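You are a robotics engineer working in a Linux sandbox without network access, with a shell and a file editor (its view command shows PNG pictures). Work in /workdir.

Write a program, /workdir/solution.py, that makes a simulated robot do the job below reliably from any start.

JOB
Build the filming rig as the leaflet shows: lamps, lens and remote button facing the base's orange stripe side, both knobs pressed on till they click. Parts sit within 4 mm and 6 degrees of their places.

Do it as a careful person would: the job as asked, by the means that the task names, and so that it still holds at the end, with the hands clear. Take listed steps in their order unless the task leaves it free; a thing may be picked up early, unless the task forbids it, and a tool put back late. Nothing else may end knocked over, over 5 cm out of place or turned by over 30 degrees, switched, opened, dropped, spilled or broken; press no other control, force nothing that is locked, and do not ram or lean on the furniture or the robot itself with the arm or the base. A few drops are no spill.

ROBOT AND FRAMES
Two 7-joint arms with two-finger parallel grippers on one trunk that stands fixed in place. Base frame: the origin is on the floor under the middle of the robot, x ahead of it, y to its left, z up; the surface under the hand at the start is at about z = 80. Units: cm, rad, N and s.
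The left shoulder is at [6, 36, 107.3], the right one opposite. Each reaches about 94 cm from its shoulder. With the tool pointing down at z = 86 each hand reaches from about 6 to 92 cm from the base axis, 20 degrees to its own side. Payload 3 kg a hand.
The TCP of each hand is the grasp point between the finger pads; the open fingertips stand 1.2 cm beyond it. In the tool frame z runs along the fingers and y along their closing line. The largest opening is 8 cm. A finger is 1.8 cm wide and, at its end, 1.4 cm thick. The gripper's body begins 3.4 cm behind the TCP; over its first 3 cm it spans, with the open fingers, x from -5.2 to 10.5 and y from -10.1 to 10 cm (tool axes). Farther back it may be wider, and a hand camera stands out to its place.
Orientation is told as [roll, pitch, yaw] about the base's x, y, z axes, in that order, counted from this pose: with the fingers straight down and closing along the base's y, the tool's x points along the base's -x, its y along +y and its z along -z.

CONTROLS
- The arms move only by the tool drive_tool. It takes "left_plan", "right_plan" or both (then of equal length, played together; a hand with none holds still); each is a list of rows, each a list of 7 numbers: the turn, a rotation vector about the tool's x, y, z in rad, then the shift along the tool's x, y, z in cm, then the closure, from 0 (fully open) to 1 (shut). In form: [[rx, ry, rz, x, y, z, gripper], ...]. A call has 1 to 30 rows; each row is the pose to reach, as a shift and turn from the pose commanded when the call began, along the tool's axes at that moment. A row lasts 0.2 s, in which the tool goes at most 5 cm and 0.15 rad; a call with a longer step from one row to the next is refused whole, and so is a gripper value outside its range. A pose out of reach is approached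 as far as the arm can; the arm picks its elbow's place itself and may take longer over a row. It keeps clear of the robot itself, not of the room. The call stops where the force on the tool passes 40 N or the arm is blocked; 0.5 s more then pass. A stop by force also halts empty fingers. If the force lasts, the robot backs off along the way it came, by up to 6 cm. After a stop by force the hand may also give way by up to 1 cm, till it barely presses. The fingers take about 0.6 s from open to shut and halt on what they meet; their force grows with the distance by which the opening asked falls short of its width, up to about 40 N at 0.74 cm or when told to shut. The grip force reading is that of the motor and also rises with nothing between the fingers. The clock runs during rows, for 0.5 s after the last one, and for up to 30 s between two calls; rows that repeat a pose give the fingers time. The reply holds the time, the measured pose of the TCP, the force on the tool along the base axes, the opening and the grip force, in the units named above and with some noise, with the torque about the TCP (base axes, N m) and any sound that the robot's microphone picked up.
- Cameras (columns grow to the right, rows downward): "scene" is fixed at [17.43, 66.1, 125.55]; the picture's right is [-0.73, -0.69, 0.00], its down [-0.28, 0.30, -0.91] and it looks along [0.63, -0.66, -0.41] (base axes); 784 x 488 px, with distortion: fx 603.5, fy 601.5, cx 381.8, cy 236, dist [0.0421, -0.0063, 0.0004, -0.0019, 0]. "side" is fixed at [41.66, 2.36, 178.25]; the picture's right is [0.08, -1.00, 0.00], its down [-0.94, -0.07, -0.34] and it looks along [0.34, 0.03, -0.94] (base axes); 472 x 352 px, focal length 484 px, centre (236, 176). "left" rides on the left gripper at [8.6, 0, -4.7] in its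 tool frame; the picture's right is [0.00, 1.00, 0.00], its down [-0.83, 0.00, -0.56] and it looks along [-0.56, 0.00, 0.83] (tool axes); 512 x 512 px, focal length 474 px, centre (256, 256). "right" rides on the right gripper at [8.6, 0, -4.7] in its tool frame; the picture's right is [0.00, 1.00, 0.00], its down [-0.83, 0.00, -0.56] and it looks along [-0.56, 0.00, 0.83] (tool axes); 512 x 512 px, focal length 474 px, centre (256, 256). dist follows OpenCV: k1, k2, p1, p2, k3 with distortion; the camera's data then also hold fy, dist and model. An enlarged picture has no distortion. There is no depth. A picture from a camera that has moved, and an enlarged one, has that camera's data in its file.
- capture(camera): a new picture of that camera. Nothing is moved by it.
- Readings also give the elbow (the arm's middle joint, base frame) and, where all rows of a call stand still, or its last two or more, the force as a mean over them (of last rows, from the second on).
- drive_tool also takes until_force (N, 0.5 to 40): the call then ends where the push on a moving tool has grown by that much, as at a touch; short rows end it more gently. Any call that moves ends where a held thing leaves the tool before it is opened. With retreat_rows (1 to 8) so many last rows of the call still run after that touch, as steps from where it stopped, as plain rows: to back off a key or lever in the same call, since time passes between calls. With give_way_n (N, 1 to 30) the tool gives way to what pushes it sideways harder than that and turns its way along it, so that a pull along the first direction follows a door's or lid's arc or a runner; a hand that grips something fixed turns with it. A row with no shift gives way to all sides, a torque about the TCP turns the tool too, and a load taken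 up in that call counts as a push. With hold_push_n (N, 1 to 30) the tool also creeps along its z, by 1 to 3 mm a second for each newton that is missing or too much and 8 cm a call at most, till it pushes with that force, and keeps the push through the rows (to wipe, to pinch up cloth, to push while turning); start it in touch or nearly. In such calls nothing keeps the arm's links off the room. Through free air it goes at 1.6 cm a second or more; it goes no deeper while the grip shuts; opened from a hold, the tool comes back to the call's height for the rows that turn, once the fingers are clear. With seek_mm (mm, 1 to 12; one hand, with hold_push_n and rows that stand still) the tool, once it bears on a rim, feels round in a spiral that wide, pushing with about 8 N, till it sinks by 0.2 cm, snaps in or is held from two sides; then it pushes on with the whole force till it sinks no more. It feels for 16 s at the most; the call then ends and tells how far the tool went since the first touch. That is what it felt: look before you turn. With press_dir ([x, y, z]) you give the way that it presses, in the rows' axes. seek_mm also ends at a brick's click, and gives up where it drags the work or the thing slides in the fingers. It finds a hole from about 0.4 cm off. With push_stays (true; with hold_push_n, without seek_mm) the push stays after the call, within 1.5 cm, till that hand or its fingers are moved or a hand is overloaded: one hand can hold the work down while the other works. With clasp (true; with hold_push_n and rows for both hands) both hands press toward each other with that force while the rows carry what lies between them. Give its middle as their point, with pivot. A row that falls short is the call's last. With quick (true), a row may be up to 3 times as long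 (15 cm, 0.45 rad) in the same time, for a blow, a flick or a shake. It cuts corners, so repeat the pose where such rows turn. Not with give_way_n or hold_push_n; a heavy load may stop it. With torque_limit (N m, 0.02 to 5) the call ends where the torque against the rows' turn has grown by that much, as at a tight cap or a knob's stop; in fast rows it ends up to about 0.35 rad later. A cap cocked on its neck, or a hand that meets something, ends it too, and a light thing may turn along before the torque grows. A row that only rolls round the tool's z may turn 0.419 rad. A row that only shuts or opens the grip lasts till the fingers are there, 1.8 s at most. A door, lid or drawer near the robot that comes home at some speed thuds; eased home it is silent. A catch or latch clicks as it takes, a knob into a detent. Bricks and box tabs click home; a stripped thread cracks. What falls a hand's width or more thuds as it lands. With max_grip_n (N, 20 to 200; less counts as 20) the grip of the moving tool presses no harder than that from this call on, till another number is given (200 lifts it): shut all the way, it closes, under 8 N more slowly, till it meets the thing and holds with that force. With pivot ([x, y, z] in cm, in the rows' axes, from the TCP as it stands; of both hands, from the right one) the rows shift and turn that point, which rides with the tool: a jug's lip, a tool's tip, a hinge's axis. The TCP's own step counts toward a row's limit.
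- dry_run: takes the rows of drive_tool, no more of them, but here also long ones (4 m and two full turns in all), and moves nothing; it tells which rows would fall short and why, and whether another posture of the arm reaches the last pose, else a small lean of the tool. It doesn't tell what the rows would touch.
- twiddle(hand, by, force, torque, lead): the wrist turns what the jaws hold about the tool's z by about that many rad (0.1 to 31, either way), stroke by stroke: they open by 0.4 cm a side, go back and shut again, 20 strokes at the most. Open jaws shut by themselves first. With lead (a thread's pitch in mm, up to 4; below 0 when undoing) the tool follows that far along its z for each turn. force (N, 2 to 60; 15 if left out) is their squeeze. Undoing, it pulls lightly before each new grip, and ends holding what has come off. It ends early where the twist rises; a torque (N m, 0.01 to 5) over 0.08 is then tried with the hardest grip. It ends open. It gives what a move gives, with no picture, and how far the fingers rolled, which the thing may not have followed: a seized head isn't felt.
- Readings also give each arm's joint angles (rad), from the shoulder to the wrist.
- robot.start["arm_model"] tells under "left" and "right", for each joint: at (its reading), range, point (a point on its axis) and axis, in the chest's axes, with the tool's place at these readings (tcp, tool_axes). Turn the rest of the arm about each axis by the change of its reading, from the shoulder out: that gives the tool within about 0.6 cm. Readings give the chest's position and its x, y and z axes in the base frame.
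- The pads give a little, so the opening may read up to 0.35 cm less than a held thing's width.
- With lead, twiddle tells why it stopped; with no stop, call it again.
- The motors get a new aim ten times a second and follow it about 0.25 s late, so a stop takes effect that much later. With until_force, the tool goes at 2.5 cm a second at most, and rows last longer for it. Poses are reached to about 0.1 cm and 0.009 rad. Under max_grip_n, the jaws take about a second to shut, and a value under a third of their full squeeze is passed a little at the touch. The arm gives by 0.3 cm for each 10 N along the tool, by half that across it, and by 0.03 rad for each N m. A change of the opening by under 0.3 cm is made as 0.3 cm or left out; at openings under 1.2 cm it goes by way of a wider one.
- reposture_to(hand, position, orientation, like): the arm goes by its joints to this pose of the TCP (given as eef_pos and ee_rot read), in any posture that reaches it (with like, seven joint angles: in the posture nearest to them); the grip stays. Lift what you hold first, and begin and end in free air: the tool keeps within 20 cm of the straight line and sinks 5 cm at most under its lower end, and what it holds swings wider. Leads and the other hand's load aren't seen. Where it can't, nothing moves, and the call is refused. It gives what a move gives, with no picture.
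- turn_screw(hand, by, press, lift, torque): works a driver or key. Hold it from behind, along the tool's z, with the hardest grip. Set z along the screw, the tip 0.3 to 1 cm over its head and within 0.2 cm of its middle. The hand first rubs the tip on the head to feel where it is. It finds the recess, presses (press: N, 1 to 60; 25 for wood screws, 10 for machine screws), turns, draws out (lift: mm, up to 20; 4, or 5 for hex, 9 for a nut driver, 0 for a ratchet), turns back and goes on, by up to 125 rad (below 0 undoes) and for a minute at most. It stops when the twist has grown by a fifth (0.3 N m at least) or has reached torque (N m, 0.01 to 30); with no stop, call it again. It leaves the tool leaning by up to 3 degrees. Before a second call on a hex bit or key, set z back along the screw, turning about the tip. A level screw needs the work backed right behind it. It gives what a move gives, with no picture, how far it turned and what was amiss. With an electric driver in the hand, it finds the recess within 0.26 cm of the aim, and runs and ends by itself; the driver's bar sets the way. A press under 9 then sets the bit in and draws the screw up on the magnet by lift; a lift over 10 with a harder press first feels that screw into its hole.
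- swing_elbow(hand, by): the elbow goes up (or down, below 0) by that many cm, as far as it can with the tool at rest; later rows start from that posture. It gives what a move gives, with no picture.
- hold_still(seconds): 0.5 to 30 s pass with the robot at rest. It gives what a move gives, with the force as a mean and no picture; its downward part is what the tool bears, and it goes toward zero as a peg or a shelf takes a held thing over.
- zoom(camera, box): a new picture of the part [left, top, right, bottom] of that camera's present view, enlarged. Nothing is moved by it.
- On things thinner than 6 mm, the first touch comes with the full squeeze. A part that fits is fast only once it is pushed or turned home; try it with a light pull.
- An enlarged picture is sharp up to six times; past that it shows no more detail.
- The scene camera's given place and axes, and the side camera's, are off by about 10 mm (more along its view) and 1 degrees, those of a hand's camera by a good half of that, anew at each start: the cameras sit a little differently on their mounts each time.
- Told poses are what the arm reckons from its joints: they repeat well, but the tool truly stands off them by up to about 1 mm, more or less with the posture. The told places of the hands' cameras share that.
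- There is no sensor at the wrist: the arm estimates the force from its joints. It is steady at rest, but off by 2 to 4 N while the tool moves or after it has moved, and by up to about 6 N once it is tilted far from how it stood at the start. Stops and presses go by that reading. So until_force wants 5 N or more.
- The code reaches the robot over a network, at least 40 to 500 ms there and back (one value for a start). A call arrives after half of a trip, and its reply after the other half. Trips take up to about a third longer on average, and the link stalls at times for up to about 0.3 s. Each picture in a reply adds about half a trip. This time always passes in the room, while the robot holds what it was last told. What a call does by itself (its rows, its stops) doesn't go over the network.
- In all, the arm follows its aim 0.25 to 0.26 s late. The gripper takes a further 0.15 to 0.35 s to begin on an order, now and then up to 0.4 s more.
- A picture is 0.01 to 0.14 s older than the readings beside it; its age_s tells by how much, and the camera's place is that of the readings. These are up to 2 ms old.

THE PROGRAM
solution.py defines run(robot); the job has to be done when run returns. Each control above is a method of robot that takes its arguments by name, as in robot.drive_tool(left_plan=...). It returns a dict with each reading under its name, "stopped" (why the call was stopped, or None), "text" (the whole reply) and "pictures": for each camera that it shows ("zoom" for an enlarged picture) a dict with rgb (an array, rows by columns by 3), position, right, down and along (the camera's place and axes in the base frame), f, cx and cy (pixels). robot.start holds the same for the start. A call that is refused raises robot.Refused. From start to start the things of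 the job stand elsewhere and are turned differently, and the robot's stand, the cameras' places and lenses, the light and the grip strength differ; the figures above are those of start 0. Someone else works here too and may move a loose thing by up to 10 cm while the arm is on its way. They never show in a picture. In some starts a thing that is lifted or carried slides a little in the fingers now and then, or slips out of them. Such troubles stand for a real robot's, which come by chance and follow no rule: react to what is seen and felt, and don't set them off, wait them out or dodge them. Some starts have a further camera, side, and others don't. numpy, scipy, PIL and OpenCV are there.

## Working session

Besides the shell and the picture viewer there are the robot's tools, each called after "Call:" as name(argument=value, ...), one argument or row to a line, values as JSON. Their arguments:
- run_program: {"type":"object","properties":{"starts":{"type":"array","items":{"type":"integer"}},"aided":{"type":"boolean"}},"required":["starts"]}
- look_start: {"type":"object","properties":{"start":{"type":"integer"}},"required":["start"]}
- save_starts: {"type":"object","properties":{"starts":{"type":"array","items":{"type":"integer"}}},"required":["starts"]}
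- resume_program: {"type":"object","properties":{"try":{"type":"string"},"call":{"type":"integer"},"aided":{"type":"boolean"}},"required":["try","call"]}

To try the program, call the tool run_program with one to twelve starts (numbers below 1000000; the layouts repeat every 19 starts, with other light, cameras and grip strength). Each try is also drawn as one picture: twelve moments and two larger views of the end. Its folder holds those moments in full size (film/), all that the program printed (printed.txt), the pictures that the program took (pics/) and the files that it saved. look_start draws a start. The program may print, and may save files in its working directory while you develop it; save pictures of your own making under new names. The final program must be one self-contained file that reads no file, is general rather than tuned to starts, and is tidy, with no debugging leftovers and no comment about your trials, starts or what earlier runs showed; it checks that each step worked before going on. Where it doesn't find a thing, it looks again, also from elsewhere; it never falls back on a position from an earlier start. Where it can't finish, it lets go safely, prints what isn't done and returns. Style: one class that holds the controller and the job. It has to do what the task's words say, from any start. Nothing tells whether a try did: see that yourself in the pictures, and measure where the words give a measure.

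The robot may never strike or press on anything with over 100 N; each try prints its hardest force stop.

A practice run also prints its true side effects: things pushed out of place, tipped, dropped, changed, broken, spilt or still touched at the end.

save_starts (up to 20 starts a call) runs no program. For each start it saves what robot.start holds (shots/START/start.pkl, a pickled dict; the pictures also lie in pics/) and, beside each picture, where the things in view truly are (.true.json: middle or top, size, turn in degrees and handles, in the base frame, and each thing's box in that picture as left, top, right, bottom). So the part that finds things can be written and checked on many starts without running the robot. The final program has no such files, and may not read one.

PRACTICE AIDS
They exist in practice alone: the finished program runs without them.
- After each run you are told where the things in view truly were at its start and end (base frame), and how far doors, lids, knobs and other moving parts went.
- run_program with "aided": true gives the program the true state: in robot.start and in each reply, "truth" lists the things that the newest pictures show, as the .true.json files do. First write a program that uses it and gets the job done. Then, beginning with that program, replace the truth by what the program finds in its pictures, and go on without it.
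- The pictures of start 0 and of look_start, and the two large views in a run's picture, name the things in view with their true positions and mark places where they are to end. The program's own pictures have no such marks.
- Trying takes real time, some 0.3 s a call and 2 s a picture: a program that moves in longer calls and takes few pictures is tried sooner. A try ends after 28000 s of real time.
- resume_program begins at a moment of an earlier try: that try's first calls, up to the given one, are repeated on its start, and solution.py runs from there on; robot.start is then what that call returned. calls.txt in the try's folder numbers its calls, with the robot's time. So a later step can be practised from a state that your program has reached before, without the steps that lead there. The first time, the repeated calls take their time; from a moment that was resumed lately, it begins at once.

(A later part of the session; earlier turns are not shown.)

```bash
cd /workdir && cat build.sh && wc -l src/*.py dev/harness.py && cat src/a_geometry.py src/b_shapes.py
```

```text
#!/bin/bash
cd /workdir
cat src/[a-e]_*.py > solution.py
[ "$1" = final ] || cat dev/harness.py >> solution.py
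python3 -c "import ast;ast.parse(open('solution.py').read())" && wc -l solution.py
   88 src/a_geometry.py
  212 src/b_shapes.py
  289 src/c_vision.py
  185 src/d_plan.py
  654 src/e_job.py
   97 dev/harness.py
 1525 total
"""Builds the filming rig with two arms, guided by the hand cameras.

Every part is known by its shape. Its pose is found by fitting that shape's edges and colours to pictures. A search
over grasps then picks a hand and a grip that reach both the part and its seat without touching anything else.
Units are cm, rad and N. A part's frame has its origin under its middle, z up, and its front toward -x.
"""
import itertools
import re
from types import SimpleNamespace as Record

import cv2
import numpy as np
from numpy.linalg import inv as inverse
from scipy.optimize import least_squares
from scipy.spatial.transform import Rotation

X, Y, Z = np.eye(3)
CORNERS = np.array(list(itertools.product((-1, 1), repeat=3)))


# ---------------------------------------------------------------- geometry

def frame(rotation=np.eye(3), position=(0, 0, 0)):
    """A 4 x 4 pose, or a stack of them."""
    out = np.zeros(np.broadcast_shapes(np.shape(rotation)[:-2], np.shape(position)[:-1]) + (4, 4))
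    out[..., :3, :3], out[..., :3, 3], out[..., 3, 3] = rotation, position, 1
    return out


def shift(vector):
    return frame(position=vector)


def turn(vector):
    vector = np.asarray(vector, float)
    return frame(Rotation.from_rotvec(vector.reshape(-1, 3)).as_matrix().reshape(vector.shape + (3,)))


def apply(pose, points):
    return points @ np.swapaxes(pose[..., :3, :3], -1, -2) + (pose[..., None, :3, 3] if pose.ndim > 2 else pose[:3, 3])


def nudge(pose, change):
    """Shifts a pose by change[:3] and turns it about its origin by change[3:], both along the outer axes."""
    return frame(turn(change[..., 3:6])[..., :3, :3] @ pose[..., :3, :3], pose[..., :3, 3] + change[..., :3])


def difference(pose, start):
    """The nudge that takes start to pose."""
    rotation = Rotation.from_matrix(pose[..., :3, :3] @ np.swapaxes(start[..., :3, :3], -1, -2))
    return np.concatenate([pose[..., :3, 3] - start[..., :3, 3], rotation.as_rotvec()], -1)


def close(pose, other, limit):
    """Are two poses within so many cm of each other, with a turn counted at an arm of 5 cm?"""
    return norm(difference(pose, other) * [1, 1, 1, 5, 5, 5]) < limit


def tipping(start, end):
    """The rotation vector that takes one direction to another the shortest way."""
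    return unit(np.cross(start, end)) * np.arccos(np.clip(dot(start, end), -1, 1))[..., None]


def doubt(position, rotation, lever=(0, 0, 0)):
    """The covariance of a nudge, from its deviations; lever leads from the centre of turning to the origin."""
    root = np.diag(np.r_[np.broadcast_to(position, 3), np.broadcast_to(rotation, 3)]).astype(float)
    root[:3, 3:] = np.cross(root[3:, 3:], lever).T
    return root @ root.T


def norm(v):
    return np.linalg.norm(v, axis=-1)


def unit(v):
    return v / (norm(v)[..., None] + 1e-12)


def dot(a, b):
    return (a * b).sum(-1)


def between(a, b, step):
    """The middles of equal stretches from a to b, each about step long."""
    count = max(1, round(np.linalg.norm(np.subtract(b, a)) / step))
    return a + np.multiply.outer((np.arange(count) + 0.5) / count, np.subtract(b, a))


# ---------------------------------------------------------------- shapes
# A piece lists edge samples (point, tangent, the two faces' normals, bevel radius), flank samples of round pieces
# (point on the axis, axis, radius, outward slope, side), skin samples (point, normal, colour) and a solid box.

RED, TEAL, YELLOW, BLUE, ORANGE, GOLD, PALE, SILVER, DARK, SLATE, CREAM = range(11)
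COLOUR_RANGES = np.array([  # from and to, of log(red / green), log(blue / green) and log(brightness / 100)
    [0.4, 1.3, -0.3, 0.3, -1, 1], [-1, -0.2, -0.25, 0.2, -1.2, 1], [0.03, 0.33, -1.6, -0.55, -0.6, 1],
    [-1, -0.25, 0.3, 0.9, -1, 1], [0.37, 0.9, -1.3, -0.35, -1, 1], [0, 0.33, -1, -0.35, -1.2, 1],
    [-0.12, 0.19, -0.3, 0.2, -0.25, 1], [-0.12, 0.17, -0.15, 0.2, -0.7, 1], [-0.17, 0.2, -0.15, 0.3, -3, -0.25],
    [-0.17, 0.11, 0, 0.3, -3, 0.35], [-0.05, 0.22, -0.75, -0.22, -0.5, 1]])


def extent(*spans):
    """Middle and half size of a box; each span is (from, to) or a half size about zero."""
    low, high = np.array([(-s, s) if np.isscalar(s) else sorted(s) for s in spans], float).T
    return (low + high) / 2, (high - low) / 2


def line(a, b, normal, other=None, bevel=0.0, step=0.3):
    rest = np.r_[unit(np.subtract(b, a)), normal, normal if other is None else other, bevel]
    return [np.r_[p, rest] for p in between(a, b, max(step, norm(np.subtract(b, a)) / 30))]


def block(x, y, z, colour, bevel=0.04):
    middle, half = extent(x, y, z)
    inner, edges, skin = half - bevel, [], []
    for k, sign in itertools.product(range(3), (-1, 1)):
        along, a, b = np.roll(np.eye(3), -k, 0) * [[1], [sign], [1]]
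        for side in (-b, b):
            centre = middle + (a + side) * inner
            edges += line(centre - along * inner, centre + along * inner, a, side, bevel)
        for p, q in itertools.product(*(between(-d * inner, d * inner, max(0.5, d @ half / 5)) for d in (along, b))):
            skin.append(np.r_[middle + a * half + p + q, a, colour])
    return Record(edges=edges, flanks=[], skin=skin, solids=[np.r_[middle, half]])


def outline(x, y, z, normal):
    """The rim of a square hole or the border of a flat mark; the span along normal is a single level."""
    middle, half = extent(x, y, z)
    a, b = np.diag(half)[half > 0]
    corners = middle + np.array([a + b, a - b, -a - b, b - a, a + b])
    edges = sum((line(p, q, normal) for p, q in zip(corners, corners[1:])), [])
    return Record(edges=edges, flanks=[], skin=[], solids=[])


def lathe(profile, colour, at=(0, 0, 0), axis=Z, smooth=False):
    """A solid of revolution; the (radius, height) profile runs from its foot to its top."""
    profile = np.array([(0, profile[0][1]), *profile, (0, profile[-1][1])], float)
    normals = unit(np.diff(profile, axis=0))[:, ::-1] * [1, -1]
    count = int(np.clip(24 * profile[:, 0].max(), 12, 32))
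    spokes = turn(np.outer(np.arange(count) * 2 * np.pi / count, axis))[:, :3, :3] @ Y
    edges, flanks, skin = [], [], []
    for (r, h), a, b in zip(profile[1:], normals, normals[1:]):
        edges += [np.r_[at + r * s + h * axis, np.cross(axis, s), a[0] * s + a[1] * axis, b[0] * s + b[1] * axis,
                        -1e-6 * smooth] for s in spokes]
    for a, b, n in zip(profile, profile[1:], normals):
        skin += [np.r_[at + r * s + h * axis, n[0] * s + n[1] * axis, colour]
                 for r, h in between(a, b, 0.6) for s in spokes[::2] if norm(b - a) > 0.25]
        if n[0] > 0.3:
            flanks += [np.r_[at + h * axis, axis, r, n, side] for r, h in between(a, b, 0.3) for side in (-1, 1)]
    low, high = profile[[0, -1], 1]
    half = np.where(axis, (high - low) / 2, profile[:, 0].max())
    return Record(edges=edges, flanks=flanks, skin=skin, solids=[np.r_[at + axis * (low + high) / 2, half]])


def disc(radius, colour, at, axis):
    """A round mark: a button, or the mouth of a round hole."""
    return lathe([(radius, -0.02), (radius, 0.01)], colour, at, axis, smooth=True)


def shape(*pieces):
    """Joins pieces, leaving out the seams between flush blocks; each sample gets the number of its solid."""
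    edges, flanks, skin, solids = [], [], [], []
    for piece in pieces:
        solids += piece.solids
        for rows, more in ((edges, piece.edges), (flanks, piece.flanks), (skin, piece.skin)):
            rows += [np.r_[row, len(solids) - 1] for row in more]
    edges, solids = np.array(edges), np.array(solids)
    a, b, bevel = edges[:, 6:9], edges[:, 9:12], edges[:, 12:13]
    past_a, past_b, past_both = (within(solids, edges[:, :3] + bevel * (a + b) + 0.05 * way)
                                 for way in (a - b, b - a, a + b))
    seam = (past_a | past_b) & ~past_both & (bevel[:, 0] > 0)
    return bounded(solids, edges=edges[~seam], flanks=np.reshape(flanks, (-1, 11)), skin=np.array(skin), aspects=None)


def within(solids, points):
    return (np.abs(points[..., None, :] - solids[:, :3]) < solids[:, 3:]).all(-1).any(-1)


def bounded(solids, **more):
    low, high = (solids[:, :3] - solids[:, 3:]).min(0), (solids[:, :3] + solids[:, 3:]).max(0)
    return Record(solids=solids, middle=(low + high) / 2, half=(high - low) / 2, **more)


def boxes(*spans):
    """A form that is only ever kept clear of."""
    return bounded(np.array([np.concatenate(extent(*span)) for span in spans]))


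def level(z):
    return z, z


def fingertips(opening):
    """The fingers' ends, with the edges that the hand's own camera sees, in the tool's frame."""
    pieces = []
    for side in (-1, 1):
        inside, seam, outside = side * (opening / 2 + np.array([0.25, 0.92, 1.43]))
        pad = block(0.9, (inside, seam), (-0.62, 0.9), DARK)
        shell = block(0.9, (seam, outside), (-0.62, 0.9), SILVER)
        ends = (([0.9, seam, -0.62], [0.9, seam, 0.9]), ([0.7, inside, 1.08], [0.7, seam, 1.08]),
                ([0.9, inside, -0.62], [0.9, seam, -0.62]))
        pad.edges = [row for a, b in ends for row in line(a, b, X, -X, step=0.1)]
        shell.edges = line([0.9, outside, -0.62], [0.9, outside, 0.6], X, -X, step=0.2)
        pieces += [pad, shell]
    return shape(*pieces)


def finger_boxes(narrow, wide):
    """The room that the fingers sweep between two openings, in the tool's frame."""
    return [(x, (side * (narrow / 2 + inner), side * (wide / 2 + outer)), z) for side in (-1, 1)
            for x, inner, outer, z in ((0.9, 0, 1.45, (-0.65, 0.9)), (0.7, 0, 1.45, (0.9, 1.15)),
                                       (1.05, 0.6, 2.6, (-3.4, -0.65)))]


def hand_form(narrow, wide):
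    """The fingers, the gripper's body, its socket, the camera with its stalk, and the wrist."""
    return boxes(*finger_boxes(narrow, wide), (2.3, 10.1, (-5, -3.4)), (3.2, 10.1, (-10, -5)),
                 ((-5.2, 0), 1.8, (-8.4, -4.4)), ((7.3, 11), 1.7, (-8.2, -4.2)), ((3, 9), 1, (-10, -6)),
                 (5.5, 5.5, (-15, -10)), (7, 7, (-27, -15)))


POST_SOCKETS = [(1.8, y) for y in (11, 0, -11)]
SHAPES = {
    'base': shape(
        block(5, 15, (0, 1.6), SLATE, 0.45), block((-5.02, -4.9), 2, (0.5, 1.17), ORANGE, 0),
        lathe([(1.35, 1.6), (1.35, 3.6)], SLATE, (-2.6, 5.6, 0)), disc(1.05, DARK, (-2.6, 5.6, 3.6), Z),
        block((-3.58, -1.62), (-7.5, -3.7), (1.5, 3.2), SLATE, 0.08),
        outline((-3.28, -1.92), (-7.18, -4.02), level(3.2), Z),
        *[piece for x, y in POST_SOCKETS for piece in (
            block((x - 1.3, x + 1.3), (y - 1.3, y + 1.3), (1.5, 4), SLATE, 0.1),
            outline((x - 0.857, x + 0.857), (y - 0.857, y + 0.857), level(4), Z))]),
    'mat': shape(block(13.75, 39.45, (-0.5, 0), PALE)),
    'narrow rack': shape(block(11.5, 2.4, (0, 2), SLATE)),
    'wide rack': shape(block(9.5, 3.4, (0, 2), SLATE)),
    'microphone': shape(
        lathe([(0.9, 0), (0.9, 4.5)], DARK), lathe([(0.9, 4.5), (0.9, 6.9), (0.75, 7.3)], SILVER)),
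    'remote': shape(block(0.6, 1.5, (0, 5.2), PALE, 0.2), disc(0.75, RED, (-0.63, 0, 3.8), -X)),
    'windshield': shape(
        lathe([(1.45, 0), (1.7, 0.4), (1.7, 2.8), (1.45, 3.6), (0.7, 4.1), (0.1, 4.2)], YELLOW, smooth=True),
        disc(1.05, DARK, (0, 0, 0), -Z)),
    'short post': shape(block(0.79, 0.79, (0, 7), GOLD)),
    'long post': shape(block(0.79, 0.79, (0, 11), SILVER)),
    'cradle': shape(
        block(1.8, 3.1, (1.9, 3.5), DARK, 0.07), outline(1.5, 2.8, level(3.5), Z),
        block(1.29, 1.29, (0, 2), DARK, 0.08), outline(0.85, 0.85, level(0), -Z)),
    'camera': shape(
        block(1.39, 2.69, (0, 4.6), PALE, 0.33), disc(0.4, RED, (0, 1.4, 4.65), Z),
        lathe([(1.18, 1.39), (1.18, 2.18)], DARK, (0, -0.8, 3), -X)),
    'lamp': shape(
        block(1.3, 2.8, (0, 6.2), PALE, 0.1), outline(0.85, 0.85, level(0), -Z),
        block((1.2, 3.35), 2.3, (0, 2.8), PALE), outline((1.3, 3.03), 1.95, level(2.8), Z),
        lathe([(0.3, 6.2), (0.3, 6.85), (0.2, 7)], SILVER, (0.1, 0, 0)),
        block((-2.05, -1.3), 2, (0, 0.37), PALE), block((-1.34, -1.25), 2.1, (0.8, 5.75), CREAM, 0),
        *[block(x, side * np.array(y), (0, 5.8), PALE)
          for side in (-1, 1) for x, y in (((-2.05, -1.3), (2.4, 2.8)), ((-2.05, -1.73), (2, 2.4)))]),
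    'battery': shape(block(0.8, 1.9, (0, 5.2), TEAL, 0.16), block(0.81, 1.91, (4.4, 4.8), PALE, 0)),
    'orange filter': shape(block(0.15, 2.34, (0, 5.6), ORANGE), block(0.15, 1.2, (5.5, 7.8), ORANGE)),
    'blue filter': shape(block(0.15, 2.34, (0, 5.6), BLUE), block(0.15, 1.2, (5.5, 7.8), BLUE)),
    'knob': shape(lathe([(0.9, 0), (0.9, 1.4), (0.8, 1.5)], RED), disc(0.42, DARK, (0, 0, 0), -Z)),
}


def hidden(points, eye, solids):
    """For each point and each box (middle, half size): does the box hide the point from eye?"""
    ray = (eye - points)[:, None] + 1e-9
    middle, width = (solids[:, :3] - points[:, None]) / ray, np.abs(solids[:, 3:] / ray)
    enter, leave = (middle - width).max(2), (middle + width).min(2)
    return (leave - np.maximum(enter, 0) > 0.001) & (enter < 1)


def in_sight(form, eye, rows, weights):
    """The rows (point first, solid's number last) that weigh and that no other solid of the form hides."""
    rows, weights = rows[weights > 0.02], weights[weights > 0.02]
    clear = ~(hidden(rows[:, :3], eye, form.solids) & (rows[:, -1:] != np.arange(len(form.solids)))).any(1)
    return np.c_[rows[clear, :-1], weights[clear]]


def edges_seen(form, eye):
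    """Rows of point, tangent and weight for the outlines and creases that show from eye."""
    e, f = form.edges, form.flanks
    point, a, b, bevel = e[:, :3], e[:, 6:9], e[:, 9:12], e[:, 12]
    fa, fb = dot(eye - point, a) - bevel, dot(eye - point, b) - bevel
    border = fa * fb < 0
    normal = unit(np.where(border[:, None], a * np.abs(fb)[:, None] + b * np.abs(fa)[:, None], a + b))
    crease = (fa > 0) * (bevel >= 0) * np.where(dot(a, b) > 0.99, 1, 0.5) / (1 + (180 * bevel / norm(eye - point)) ** 2)
    axis, (radius, outward, upward, side) = f[:, 3:6], f[:, 6:10].T[..., None]
    height = dot(eye - f[:, :3], axis)[:, None]
    across = eye - f[:, :3] - height * axis
    cos = (radius - upward * height / outward) / (norm(across)[:, None] + 1e-9)
    spoke = cos * unit(across) + side * np.sqrt(np.clip(1 - cos ** 2, 0, 1)) * np.cross(axis, unit(across))
    rows = np.r_[np.c_[point + normal * bevel[:, None], e[:, 3:6], e[:, -1]],
                 np.c_[f[:, :3] + spoke * radius, axis * outward - spoke * upward, f[:, -1]]]
    return in_sight(form, eye, rows, np.r_[np.where(border, 1, crease), np.abs(cos[:, 0]) < 0.95])


def skin_seen(form, eye):
    """Rows of point, colour and weight for the faces that show from eye."""
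    facing = dot(unit(eye - form.skin[:, :3]), form.skin[:, 3:6])
    return in_sight(form, eye, form.skin[:, [0, 1, 2, 6, 7]], facing * (facing > 0.2))
```

```bash
cd /workdir && cat src/c_vision.py src/d_plan.py
```

```text
# ---------------------------------------------------------------- vision

RANDOM = np.random.default_rng(0)
OUTLOOKS = unit(RANDOM.standard_normal((300, 3)))
RESTS = turn(np.pi / 2 * np.array([0 * X, X, -X, Y, -Y, 2 * X]))
UPRIGHT, FLAT, ASKEW = RESTS[:1], RESTS[[0, 0, *range(6)]], frame(Rotation.random(500, 0).as_matrix())
DRIFT = doubt(0.04, 0.002)


def picture_from(data):
    """Prepares a picture: its gradient less the soft shading, the distance to edges by direction, and its colours."""
    soft = cv2.GaussianBlur(data['rgb'].astype(np.float32), (0, 0), 0.8)
    unruled = np.sqrt(np.minimum(cv2.morphologyEx(soft, cv2.MORPH_CLOSE, np.ones((5, 5))), 1.13 * soft) + 20)
    slope = np.array([cv2.Sobel(unruled, cv2.CV_32F, *order, scale=2.75) for order in ((1, 0), (0, 1))])
    shading = np.array([cv2.GaussianBlur(g, (0, 0), 4) for g in slope])
    gx, gy = slope * np.clip(1 - (slope * shading).sum(0) / ((slope ** 2).sum(0) + 1e-6), 0, 1)
    size = np.hypot(gx, gy)
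    grain = float(np.median(size.max(2)))
    dx, dy = (np.take_along_axis(g, size.argmax(2)[..., None], 2)[..., 0] for g in (gx, gy))
    ridges = cv2.Canny(*(np.int16(100 * g) for g in (dx, dy)), 300 * grain + 70, 450 * grain + 100, L2gradient=True)
    heading = np.arctan2(dx, -dy) * 8 / np.pi
    distance = [cv2.distanceTransform(np.uint8((ridges == 0) | (np.abs((heading - k + 4) % 8 - 4) > 1.1)),
                                      cv2.DIST_L2, 3) for k in range(8)]
    red, green, blue = np.log(soft + 8).transpose(2, 0, 1)
    hue = np.array([red - green, blue - green, np.log(soft.max(2) / 100 + 0.08)])
    leeway = np.float32([0.05, 0.07, 0.2])[:, None, None]
    colours = [1 / (1 + (((hue - np.clip(hue, bounds[::2], bounds[1::2])) / leeway) ** 2).sum(0))
               for bounds in np.float32(COLOUR_RANGES)[..., None, None]]
    framed = np.pad(np.ones(np.subtract(ridges.shape, 8), bool), 4)
    return Record(gx=gx, gy=gy, grain=grain, bold=np.uint8(size.max(2) > 9), distance=np.array(distance),
                  colours=np.array(colours), glare=0.7 * (soft.max(2) > 215), framed=framed, free=framed, fingers=[],
                  lens=np.array([[data['f'], 0, data['cx'] - 0.5], [0, data['f'], data['cy'] - 0.5], Z]), f=data['f'])


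def project(picture, points):
    """Pixels and depths of points in the robot's frame."""
    rays = apply(inverse(picture.camera), points) @ picture.lens.T
    depth = np.maximum(rays[:, 2], 0.1)
    return rays[:, :2] / depth[:, None], depth


def cell(picture, column, row):
    """The index of a pixel in the flattened picture; what lies outside lands on the border, out of the frame."""
    height, width = picture.free.shape
    return np.int32(np.clip(row + 0.5, 0, height - 1)) * width + np.int32(np.clip(column + 0.5, 0, width - 1))


def shown(picture, points, others=()):
    """Which points does the picture show, given the other things that may stand in between?"""
    clear = picture.framed.take(cell(picture, *project(picture, points)[0].T))
    eye, target = picture.camera[:3, 3], points.mean(0) if len(points) else 0 * X
    for other in (*picture.fingers, *others):
        local = inverse(other.pose)
        aside = norm(np.cross(apply(other.pose, other.form.middle) - eye, unit(target - eye)))
        if clear.any() and aside < norm(other.form.half) + norm(points - target).max():
            clear[clear] = ~hidden(apply(local, points[clear]), apply(local, eye), other.form.solids).any(1)
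    return clear


def steps_across(picture, points, tangents, reach):
    """Looks across edge samples, within reach, for the strongest steps in brightness or colour.

    Gives how each sample's offset grows as it is moved, the pixels to a cm, and the steps' offsets and strengths.
    """
    pixels, depth = project(picture, points)
    along = unit(project(picture, points + 0.01 * tangents)[0] - pixels)
    normal, scale = along[:, ::-1] * [1, -1], picture.f / depth
    span = int(np.clip(reach * np.median(scale), 3, 40)) + 1
    grid = pixels[:, None] + np.arange(-span, span + 1)[:, None] * normal[:, None]
    grids = [np.float32(grid + k * along[:, None]) for k in (-1.5, 0, 1.5)]
    gx, gy = (sum(cv2.remap(g, at, None, cv2.INTER_LINEAR) for at in grids) / 3 for g in (picture.gx, picture.gy))
    nx, ny = normal.T[:, :, None, None]
    step, aslant = norm(gx * nx + gy * ny), norm(gx * ny - gy * nx)
    before, middle, after = step[:, :-2], step[:, 1:-1], step[:, 2:]
    peak = np.maximum(middle - 2 * aslant[:, 1:-1] - 1.5 * picture.grain, 0) * (middle > before) * (middle >= after)
    offset = np.arange(1 - span, span) + 0.5 * (before - after) / np.minimum(before - 2 * middle + after, -1e-6)
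    best = np.argsort(-peak, 1)[:, :5]
    peak, offset = np.take_along_axis(peak, best, 1), np.take_along_axis(offset, best, 1)
    push = np.c_[normal, dot(normal, picture.lens[:2, 2] - pixels) / picture.f] @ picture.camera[:3, :3].T
    return push, scale, np.where(peak > 0, offset, 0) / scale[:, None], peak / (peak + 2)


def fit(picture, form, pose, belief, others=(), reaches=(0.15, 0.08, 0.05)):
    """Draws a pose onto the picture's edges, held by the belief's pose and covariance. None if too little shows.

    A seventh unknown lets the form swell a little, so that its apparent size isn't trusted beyond its known size.
    """
    stiffness = np.diag(np.r_[np.zeros(6), (norm(form.half) / 0.02) ** 2])
    stiffness[:6, :6] = inverse(belief.cov)
    for reach in reaches:
        rows = edges_seen(form, apply(inverse(pose), picture.camera[:3, 3]))
        whole, rows = rows[:, 6].sum(), rows[shown(picture, apply(pose, rows[:, :3]), others)]
        if len(rows) < 10:
            return None
        arm, tangents, outward = np.array([rows[:, :3], rows[:, 3:6], rows[:, :3] - form.middle]) @ pose[:3, :3].T
        push, scale, offsets, strengths = steps_across(picture, arm + pose[:3, 3], tangents, 1.5 * reach)
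        slopes = np.c_[push, np.cross(arm, push), dot(outward, push)]
        strain, change = np.r_[difference(pose, belief.pose), 0], np.zeros(7)
        for tightness in (1, 0.85, 0.7, 0.6, 0.5):
            width = np.maximum(reach * tightness, 1.4 / scale)[:, None]
            votes = strengths / (1 + (2 * (offsets - (slopes @ change)[:, None]) / width) ** 2) ** 2
            best = np.arange(len(rows)), votes.argmax(1)
            weights = votes[best] * rows[:, 6] / (0.03 ** 2 + (0.7 / scale) ** 2)
            information = slopes.T @ (slopes * weights[:, None]) + stiffness
            change = np.linalg.solve(information, slopes.T @ (weights * offsets[best]) - stiffness @ strain)
        pose = nudge(pose, change)
    misses = (offsets - (slopes @ change)[:, None]) / np.maximum(0.06, 1.3 / scale)[:, None]
    edge = np.average((np.minimum(2 * strengths, 1) / (1 + misses ** 4)).max(1), weights=rows[:, 6])
    quality, strain = edge * colour_match(picture, form, pose, others), difference(pose, belief.pose)
    surprise, seen = strain @ stiffness[:6, :6] @ strain, rows[:, 6].sum()
    return Record(form=form, pose=pose, cov=inverse(information)[:6, :6], share=seen / whole, quality=quality,
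                  surprise=surprise, evidence=seen * (quality - 0.3) - 0.3 * surprise)


def colour_match(picture, form, pose, others):
    """How well the faces in view have their colours, from 0.1 to 1; small marks weigh more than their area."""
    skin = skin_seen(form, apply(inverse(pose), picture.camera[:3, 3]))
    skin = skin[shown(picture, apply(pose, skin[:, :3]), others)]
    colours, cells = np.int32(skin[:, 3]), cell(picture, *project(picture, apply(pose, skin[:, :3]))[0].T)
    weights = skin[:, 4] / (np.bincount(colours, skin[:, 4])[colours] + 3) ** 0.3
    matched = np.maximum(picture.colours.take(colours * picture.free.size + cells), picture.glare.take(cells)) @ weights
    return 0.1 + 0.9 * (matched + 0.2) / (weights.sum() + 0.4)


def aspects(form):
    """For each outlook: 40 edge points, the same a little along their edges, and 20 skin points; and their colours."""
    def thinned(rows, count):
        total = np.cumsum(rows[:, -1]) / rows[:, -1].sum()
        return rows[np.searchsorted(total, (np.arange(count) + 0.5) / count)]

    if form.aspects is None:
        eyes = form.middle + 30 * OUTLOOKS
        edges = np.array([thinned(edges_seen(form, eye), 40) for eye in eyes])
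        skin = np.array([thinned(skin_seen(form, eye), 20) for eye in eyes])
        points = np.concatenate([edges[..., :3], edges[..., :3] + 0.05 * edges[..., 3:6], skin[..., :3]], 1)
        form.aspects = np.float32(np.insert(points, 3, 1, 2).transpose(0, 2, 1).copy()), np.int32(skin[..., 3])
    return form.aspects


def likeness(picture, form, poses, slack):
    """A quick score, from 0 to 1, of how well each pose matches the picture to within slack (cm)."""
    if len(poses) > 1000:
        return np.concatenate([likeness(picture, form, half, slack) for half in np.array_split(poses, 2)])
    points, colours = aspects(form)
    relative = inverse(picture.camera) @ poses
    outlook = (np.float32(inverse(relative)[:, :3, 3] - form.middle) @ np.float32(OUTLOOKS.T)).argmax(1)
    column, row, depth = (np.float32(picture.lens @ relative[:, :3]) @ points[outlook]).transpose(1, 0, 2)
    depth = np.maximum(depth, 1)
    column, row = column / depth, row / depth
    cells = cell(picture, column, row)
    free = picture.free.take(cells)
    heading = np.int32(np.arctan2(row[:, 40:80] - row[:, :40], column[:, 40:80] - column[:, :40]) * 8 / np.pi + 8.5) & 7
    miss = picture.distance.take(heading * picture.free.size + cells[:, :40]) / (1 + slack * picture.f / depth[:, :40])
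    colour = picture.colours.take(colours[outlook] * picture.free.size + cells[:, 80:])
    return (np.where(free[:, :40], 1 / (1 + miss * miss), 0.35).mean(1)
            * (0.2 + 0.8 * np.where(free[:, 80:], colour, 0.5).mean(1)))


def distinct(form, poses, scores, count, gap):
    """The best poses, none within gap of a better one."""
    marks, scores, chosen = apply(poses, form.middle + np.diag(form.half)), np.array(scores), []
    while len(chosen) < count and scores.max() > 0:
        chosen.append(scores.argmax())
        scores[norm(marks - marks[chosen[-1]]).max(1) < gap] = 0
    return poses[chosen]


def home_in(pictures, form, poses, step, count):
    """Climbs from the likeliest poses by random nudges of covariance step. Returns the distinct tops, best first."""
    poses = distinct(form, poses, sum(likeness(p, form, poses, 0.25) for p in pictures), count, 0.4)
    for size, slack in ((1, 0.2), (0.7, 0.14), (0.45, 0.1), (0.25, 0.05)):
        changes = size * RANDOM.standard_normal((len(poses), 70, 6)) @ np.linalg.cholesky(step).T
        changes[:, 0] = 0
        trials = nudge(poses[:, None], changes)
        scores = sum(likeness(p, form, trials.reshape(-1, 4, 4), slack) for p in pictures).reshape(len(poses), -1)
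        poses = trials[np.arange(len(poses)), scores.argmax(1)]
    return distinct(form, poses, scores.max(1), count, 0.15)


def observe(picture, form, belief, others=()):
    """The best fit of a form near where it is believed to be, or None if too little of that place shows."""
    first = fit(picture, form, belief.pose, belief, others, (0.3, 0.15, 0.08, 0.05))
    if first is None:
        return None
    poses = nudge(belief.pose, 1.3 * RANDOM.standard_normal((1500, 6)) @ np.linalg.cholesky(belief.cov).T)
    fits = [fit(picture, form, pose, belief, others) for pose in home_in([picture], form, poses, belief.cov / 6, 8)[:3]]
    return max([first] + [found for found in fits if found and found.surprise < 20], key=lambda found: found.evidence)


def inside(thing, points):
    return within(thing.form.solids, apply(inverse(thing.pose), points))


def resting(form, picture, pixels, floor, rests):
    """Poses of the form in one of the rests on the floor (z), randomly turned, with its middle on these pixels."""
    count = len(pixels)
    rays = np.c_[pixels, np.ones(count)] @ (picture.camera[:3, :3] @ inverse(picture.lens)).T
    rest = rests[RANDOM.integers(len(rests), size=count)]
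    drop = floor + np.abs(rest[:, 2, :3]) @ form.half - picture.camera[2, 3]
    middles = picture.camera[:3, 3] + rays * (drop / np.minimum(rays[:, 2], -0.2))[:, None]
    return shift(middles) @ turn(np.outer(RANDOM.uniform(0, 2 * np.pi, count), Z)) @ rest @ shift(-form.middle)


def silhouette(picture, pose, solids):
    """Which pixels do these boxes cover?"""
    mask = np.zeros(picture.free.shape, np.uint8)
    for solid in solids:
        pixels, depth = project(picture, apply(pose, solid[:3] + solid[3:] * CORNERS))
        if depth.min() > 1:
            cv2.fillConvexPoly(mask, cv2.convexHull(np.int32(pixels + 0.5)), 1)
    return mask > 0


def unexplained(picture, others):
    """The picture with its colours faded where it shows a part that is already known."""
    known = np.zeros_like(picture.free)
    for other in others:
        if other.form.half.max() < 8:
            known |= silhouette(picture, other.pose, other.form.solids)
    return Record(**{**vars(picture), 'colours': picture.colours * np.float32(1 - 0.7 * known)})


def leads(picture, form, floor, rests, allowed):
    """The few spots where a picture is most like the form, among those with its colour and near a bold edge."""
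    colour = np.bincount(np.int32(form.skin[:, 6])).argmax()
    reach = int(2.5 * np.median(form.half) * picture.f / (picture.camera[2, 3] - floor)) + 10
    likely = cv2.dilate(np.uint8(cv2.blur(picture.colours[colour], (5, 5)) > 0.5), np.ones((9, 9)))
    pixels = np.argwhere(likely * cv2.dilate(picture.bold, np.ones((reach, reach))) * picture.free)[:, ::-1]
    pixels = pixels[RANDOM.integers(max(len(pixels), 1), size=min(16000, 8 * len(pixels)))]
    poses = resting(form, picture, pixels, floor, rests)
    middles = poses[:, :3] @ np.r_[form.middle, 1]
    poses, middles = poses[allowed(middles)], middles[allowed(middles)]
    scores, seeds = likeness(picture, form, poses, 0.3), []
    while len(seeds) < 16 and scores.max(initial=0) > 0.2:
        seeds.append(scores.argmax())
        scores *= np.where(norm(middles - middles[seeds[-1]]) < 2, 0.85, 1)
        scores[seeds] = 0
    if not seeds:
        return []
    poses = home_in([picture], form, poses[seeds], stride(form), 16)
    return [Record(middle=apply(pose, form.middle), score=score, picture=picture)
            for pose, score in zip(poses, likeness(picture, form, poses, 0.1))]


def stride(form):
    return doubt((0.3, 0.3, 0.2), (0.05, 0.05, 0.35 / norm(form.half[:2])), -form.middle)


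def confirm(pictures, form, pose, others):
    """Refines a guess through all pictures, and sums up how well those that ought to show it bear it out."""
    place = Record(form=form, pose=pose, cov=doubt(0.25, 0.06, -form.middle), evidence=0, quality=0)
    shares = 0.2
    for picture in pictures:
        found = fit(picture, form, place.pose, place, others, (0.25, 0.12, 0.06))
        if found and found.share > 0.2:
            place.evidence += found.evidence
            place.quality += (found.quality - place.quality) * found.share / (shares + found.share)
            shares += found.share
            if found.quality > 0.35:
                place.pose, place.cov = found.pose, found.cov + DRIFT
    return place


def best_way_round(pictures, form, poses, others):
    """The best of these poses, or of its half turns about the form's main solid, which may look much alike."""
    def best_of(guesses):
        return max((confirm(pictures, form, pose, others) for pose in guesses), key=lambda place: place.evidence)

    flips = shift(form.solids[0, :3]) @ turn(np.pi * np.array([0 * X, X, Y, Z])) @ shift(-form.solids[0, :3])
    return best_of(best_of(poses).pose @ flips)


def search(pictures, form, floor, others, rests, allowed=lambda middles: middles[:, 0] > 0):
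    """Places where the pictures may show the form, best first, leaving aside the other things."""
    pictures = [unexplained(picture, others) for picture in pictures]
    spots = sorted((spot for p in pictures for spot in leads(p, form, floor, rests, allowed)), key=lambda s: -s.score)
    tried, places = [], []
    for spot in spots:
        if len(places) < 6 and spot.score > 0.65 * spots[0].score and all(norm(spot.middle - t) > 1.2 for t in tried):
            pixel, depth = project(spot.picture, spot.middle[None])
            pixels = pixel + RANDOM.standard_normal((4000, 2)) * max(0.6, form.half.max() / 8) * spot.picture.f / depth
            views = [p for p in pictures if p.free.take(cell(p, *project(p, spot.middle[None])[0].T))]
            poses = resting(form, spot.picture, pixels, floor, rests)
            poses = home_in(views or [spot.picture], form, poses, stride(form), 16)
            places.append(best_way_round(pictures, form, poses[:2], others))
            tried += [spot.middle, apply(places[-1].pose, form.middle)]
    return sorted(places, key=lambda place: -place.evidence)


# ---------------------------------------------------------------- the parts' handling and the leaflet's steps

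def handling(turns, *grips, racked=False, either_end=False, squeeze=None):
    """turns: in how many yaws the part is the same. A grip is (closing axis, width, offsets across, heights)."""
    return Record(turns=turns, grips=grips, racked=racked, either_end=either_end, squeeze=squeeze)


ROUND = 12
FILTER = handling(2, (X, 0.3, (0, 0.8, -0.8), (7.9, 7.5)), (Y, 2.4, (0, 0.3, -0.3, 1.13, -1.13), (7.2, 7.5, 6.8)),
                  racked=True)
PARTS = {
    'battery': handling(2, (Y, 3.8, (0.35, -0.35, 0.7, -0.7), (4.3, 4.6)), (X, 1.6, (0,), (4.2,))),
    'knob': handling(ROUND, (Y, 1.8, (0, 0.62, -0.62), (1.45, 1.7, 0.9))),
    'windshield': handling(ROUND, (Y, 3.4, (0,), (3.3,)), squeeze=0.52),
    'blue filter': FILTER,
    'orange filter': FILTER,
    'lamp': handling(1, (Y, 5.6, (0,), (5,)), (X, 2.6, (0, 1.2, -1.2), (5, 5.8))),
    'cradle': handling(2, (Y, 6.2, (0,), (3, 3.4, 3.8)), (X, 3.6, (0, 1.5, -1.5), (3, 3.4, 3.8))),
    'camera': handling(1, (Y, 5.38, (0, 0.3, -0.3), (3.4,)), (X, 2.78, (-1.55,), (3.7,))),
    'long post': handling(4, (Y, 1.58, (0, 0.7, -0.7), (9.3,)), racked=True, either_end=True),
    'short post': handling(4, (Y, 1.58, (0, 0.7, -0.7), (5.9, 6.6)), racked=True, either_end=True),
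    'remote': handling(1, (Y, 3, (0, 0.88, -0.88), (4.2,)), racked=True),
    'microphone': handling(ROUND, (Y, 1.8, (0, 0.62, -0.62), (5.9,)), racked=True),
}


def joint(name, kind, parent, seat, depth, aside=0, clicks=False):
    """seat: the part's origin in its parent's frame; depth: how far it slides in; aside: its way round the parent."""
    return Record(name=name, kind=kind, parent=parent, seat=shift(seat), depth=depth, aside=aside, clicks=clicks)


STEPS = [
    joint('microphone', 'microphone', 'base', (-2.6, 5.6, 1.6), 2),
    joint('remote', 'remote', 'base', (-2.6, -5.6, 1.6), 1.6),
    joint('windshield', 'windshield', 'microphone', (0, 0, 4.5), 2.8),
    joint('right post', 'long post', 'base', (1.8, -11, 1.6), 2.4),
    joint('short post', 'short post', 'base', (1.8, 0, 1.6), 2.4),
    joint('left post', 'long post', 'base', (1.8, 11, 1.6), 2.4),
    joint('cradle', 'cradle', 'short post', (0, 0, 5.2), 1.8),
    joint('camera', 'camera', 'cradle', (0, 0, 2.27), 1.23),
    joint('right lamp', 'lamp', 'right post', (0, 0, 8.8), 2.2),
    joint('left lamp', 'lamp', 'left post', (0, 0, 8.8), 2.2),
    joint('right battery', 'battery', 'right lamp', (2.165, 0, 0.4), 2.4, aside=0.5),
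    joint('left battery', 'battery', 'left lamp', (2.165, 0, 0.4), 2.4, aside=0.5),
    joint('orange filter', 'orange filter', 'left lamp', (-1.53, 0, 0.38), 5.8),
    joint('blue filter', 'blue filter', 'right lamp', (-1.53, 0, 0.38), 5.8),
    joint('right knob', 'knob', 'right lamp', (0.1, 0, 6.2), 0.8, clicks=True),
    joint('left knob', 'knob', 'left lamp', (0.1, 0, 6.2), 0.8, clicks=True),
]


# ---------------------------------------------------------------- reach and clearance

DOWN = frame(np.diag([-1, 1, -1]))
SLACK = np.repeat([0.06, 0.005], 3)
LEANS = np.radians([0, 7, 15, 24, 34, 45, 56, 66, 78, 90, 112, 124, 135, 146, 180])
LEANS = np.r_[LEANS, -LEANS[1:-1]]


def surroundings(mat):
    """The table under the mat, the leaflet that leans behind it, and the wall."""
    return [Record(form=boxes(spans), pose=mat @ pose) for pose, spans in (
        (np.eye(4), (80, 120, (-9, -0.5))), (shift(17 * X) @ turn(0.4 * Y), ((0, 9), 28, (0, 32))),
        (shift(27 * X), ((0, 9), 120, (0, 90))))]


def clearance(poses, form, things, enough=2.5):
    """For each pose of a form, its least gap to the things, up to enough; not above 0 where they collide."""
    def near(offsets, spans):
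        return np.nonzero((np.abs(offsets) - spans).max(-1) < enough)

    gaps, rotations, mine = np.full(len(poses), enough), poses[:, :3, :3], form.solids
    centres, spans = apply(poses, mine[:, :3]), mine[:, 3:] @ np.abs(rotations).transpose(0, 2, 1)
    for thing in things:
        theirs, their_axes = thing.form.solids, thing.pose[:3, :3]
        which, box = near(centres - apply(thing.pose, thing.form.middle), spans + np.abs(their_axes) @ thing.form.half)
        offsets = apply(inverse(thing.pose), centres[which, box])[:, None] - theirs[:, :3]
        own = rotations[which].transpose(0, 2, 1) @ their_axes
        pair, other = near(offsets, mine[box, None, 3:] @ np.abs(own) + theirs[:, 3:])
        own = own[pair]
        axes = np.concatenate([own, 0 * own + np.eye(3), *(unit(np.cross(own, axis)) for axis in (X, Y, Z))], 1)
        apart = (np.abs(axes @ offsets[pair, other, :, None]) - np.abs(axes) @ theirs[other, 3:, None]
                 - np.abs(axes @ own.transpose(0, 2, 1)) @ mine[box[pair], 3:, None])
        np.minimum.at(gaps, which[pair], apart.max((1, 2), initial=-9))
    return gaps


def spare_reach(hand, tools):
    """How much farther the arm could stretch at these poses of the tool."""
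    approach = tools[..., :3, 2]
    wrist = tools[..., :3, 3] - 20.7 * approach - hand.shoulder
    return 71.9 - np.hypot(dot(wrist, approach), norm(np.cross(wrist, approach)) - 8.8)


def within_reach(hand, tools, spare=0.8):
    """The poses, drawn toward the shoulder as far as is needed."""
    for _ in range(3):
        inward = unit((hand.shoulder - tools[..., :3, 3]) * [1, 1, 0])
        tools = shift(inward * np.maximum(spare - spare_reach(hand, tools), 0)[..., None]) @ tools
    return tools


def bearing(hand, tools):
    """The tool's lean from straight down (a rotation vector), its yaw, and how far that is from mid wrist range."""
    approach, outward = tools[..., :3, 2], tools[..., :3, 3] - 20.7 * tools[..., :3, 2] - hand.shoulder
    lean = tipping(-Z, approach)
    upright = turn(-lean) @ tools
    middle = np.arctan2(outward[..., 1], outward[..., 0]) - hand.side * np.pi / 4
    wound = (np.arctan2(-upright[..., 1, 0], -upright[..., 0, 0]) - middle + np.pi) % (2 * np.pi) - np.pi
    return lean, middle + wound, wound


def path(hand, stops, pace=4.6, spin=0.125):
    """Poses from the first stop through the others, pace and spin apart at most, keeping the wrist in its range."""
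    lean, yaw, _ = bearing(hand, np.array(stops))
    knots = np.c_[np.array(stops)[:, :3, 3], lean, yaw]
    legs = np.diff(knots, axis=0)
    turns = np.hypot(norm(legs[:, 3:6]), legs[:, 6]) + norm(legs[:, 3:6]) * np.minimum(np.abs(legs[:, 6]), 0.3)
    counts = np.ceil(np.maximum(norm(legs[:, :3]) / pace, turns / spin) + 1e-6).astype(int)
    rows = np.concatenate([np.linspace(a, b, n + 1)[1:] for a, b, n in zip(knots, knots[1:], counts)])
    return shift(rows[:, :3]) @ turn(rows[:, 3:6]) @ turn(np.outer(rows[:, 6], Z)) @ DOWN


def raised(pose, height):
    return shift(np.multiply.outer(height, Z)) @ pose


def symmetries(kind):
    yaws = turn(np.outer(np.arange(PARTS[kind].turns) * 2 * np.pi / PARTS[kind].turns, Z))
    middle = SHAPES[kind].middle
    over = shift(middle) @ turn(np.pi * X) @ shift(-middle)
    return np.r_[yaws, over @ yaws] if PARTS[kind].either_end else yaws


def nearest_alike(kind, pose, wanted):
    """The same part in the same place, its frame turned as near to wanted as its symmetry allows."""
    if PARTS[kind].turns == ROUND:
        across = inverse(pose) @ wanted
        return pose @ turn(Z * np.arctan2(across[1, 0] - across[0, 1], across[0, 0] + across[1, 1]))
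    alike = pose @ symmetries(kind)
    return alike[norm(difference(alike, wanted)[:, 3:]).argmin()]


def grasps(kind):
    """The ways to hold a part: for each grip its width, and the tool's poses in the part's frame with their costs."""
    part, ways = Record(form=SHAPES[kind], pose=np.eye(4)), []
    for rank, (axis, width, offsets, heights) in enumerate(PARTS[kind].grips):
        poses, costs = [], []
        for offset, height, lean, closing in itertools.product(offsets, heights, LEANS, (axis, -axis)):
            level = height if abs(lean) < 1.6 else 2 * part.form.middle[2] - height
            poses.append(shift(offset * np.cross(axis, Z) + level * Z) @ turn(lean * axis)
                         @ frame(np.c_[np.cross(Z, closing), closing, -Z]))
            costs.append(0.4 * rank + 0.6 * abs(offset) + 0.6 * abs(height - heights[0]))
        poses = np.array(poses)
        pads = apply(poses, np.array([[x, 0, z] for x in (-0.5, 0, 0.5) for z in (-0.3, 0.2, 0.7, 1.1)]))
        bearing_on = inside(part, pads + (width / 2 - 0.1) * axis) & inside(part, pads - (width / 2 - 0.1) * axis)
        fits = (clearance(poses, hand_form(width + 0.4, width + 1), [part]) > 0.1) & (bearing_on.sum(1) > 1)
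        ways.append(Record(width=width, poses=poses[fits], costs=(costs + 2 / (bearing_on.sum(1) + 0.1))[fits]))
    return ways


def efforts(hands, places, way, wanted, obstacles, rise, lean_cost):
    """The cost, by hand, place and grasp, of holding a part there and of lifting it by rise; infinite if it can't.

    wanted tells, by hand and grasp, which are worth the reckoning.
    """
    chosen = wanted.any(0)
    tools = (places[:, None] @ way.poses[chosen]).reshape(-1, 4, 4)
    costs = np.zeros((len(hands), len(tools)))
    for cost, hand, worth in zip(costs, hands, np.tile(wanted[:, chosen], len(places))):
        spare = np.minimum(spare_reach(hand, tools), spare_reach(hand, raised(tools, rise)))
        lean, _, wound = bearing(hand, tools)
        cost += (lean_cost * dot(lean, lean) + 0.7 * np.exp(np.minimum(1 - spare, 5)) + (wound / 2.3) ** 8
                 + 0.1 * np.abs(wound - hand.side * np.pi / 4))
        cost[(spare < 0.4) | (norm(lean) > 1.65) | (np.abs(wound) > 2.7) | ~worth] = np.inf
    gaps, form = np.where(np.isfinite(costs).any(0), 1.5, -1), hand_form(way.width, way.width + 1.2)
    for swept in (tools, tools @ shift(-2 * Z), tools @ shift(-4.5 * Z), raised(tools, rise)):
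        able = gaps > -0.15
        gaps[able] = np.minimum(gaps[able], clearance(swept[able], form, obstacles, 1.5))
    totals = np.full((len(hands), len(places), len(chosen)), np.inf)
    costs += np.where(gaps > -0.15, 0.2 / np.maximum(gaps, 0.1) + 50 * np.maximum(0.11 - gaps, 0), np.inf)
    totals[..., chosen] = costs.reshape(len(hands), len(places), -1)
    return totals
```

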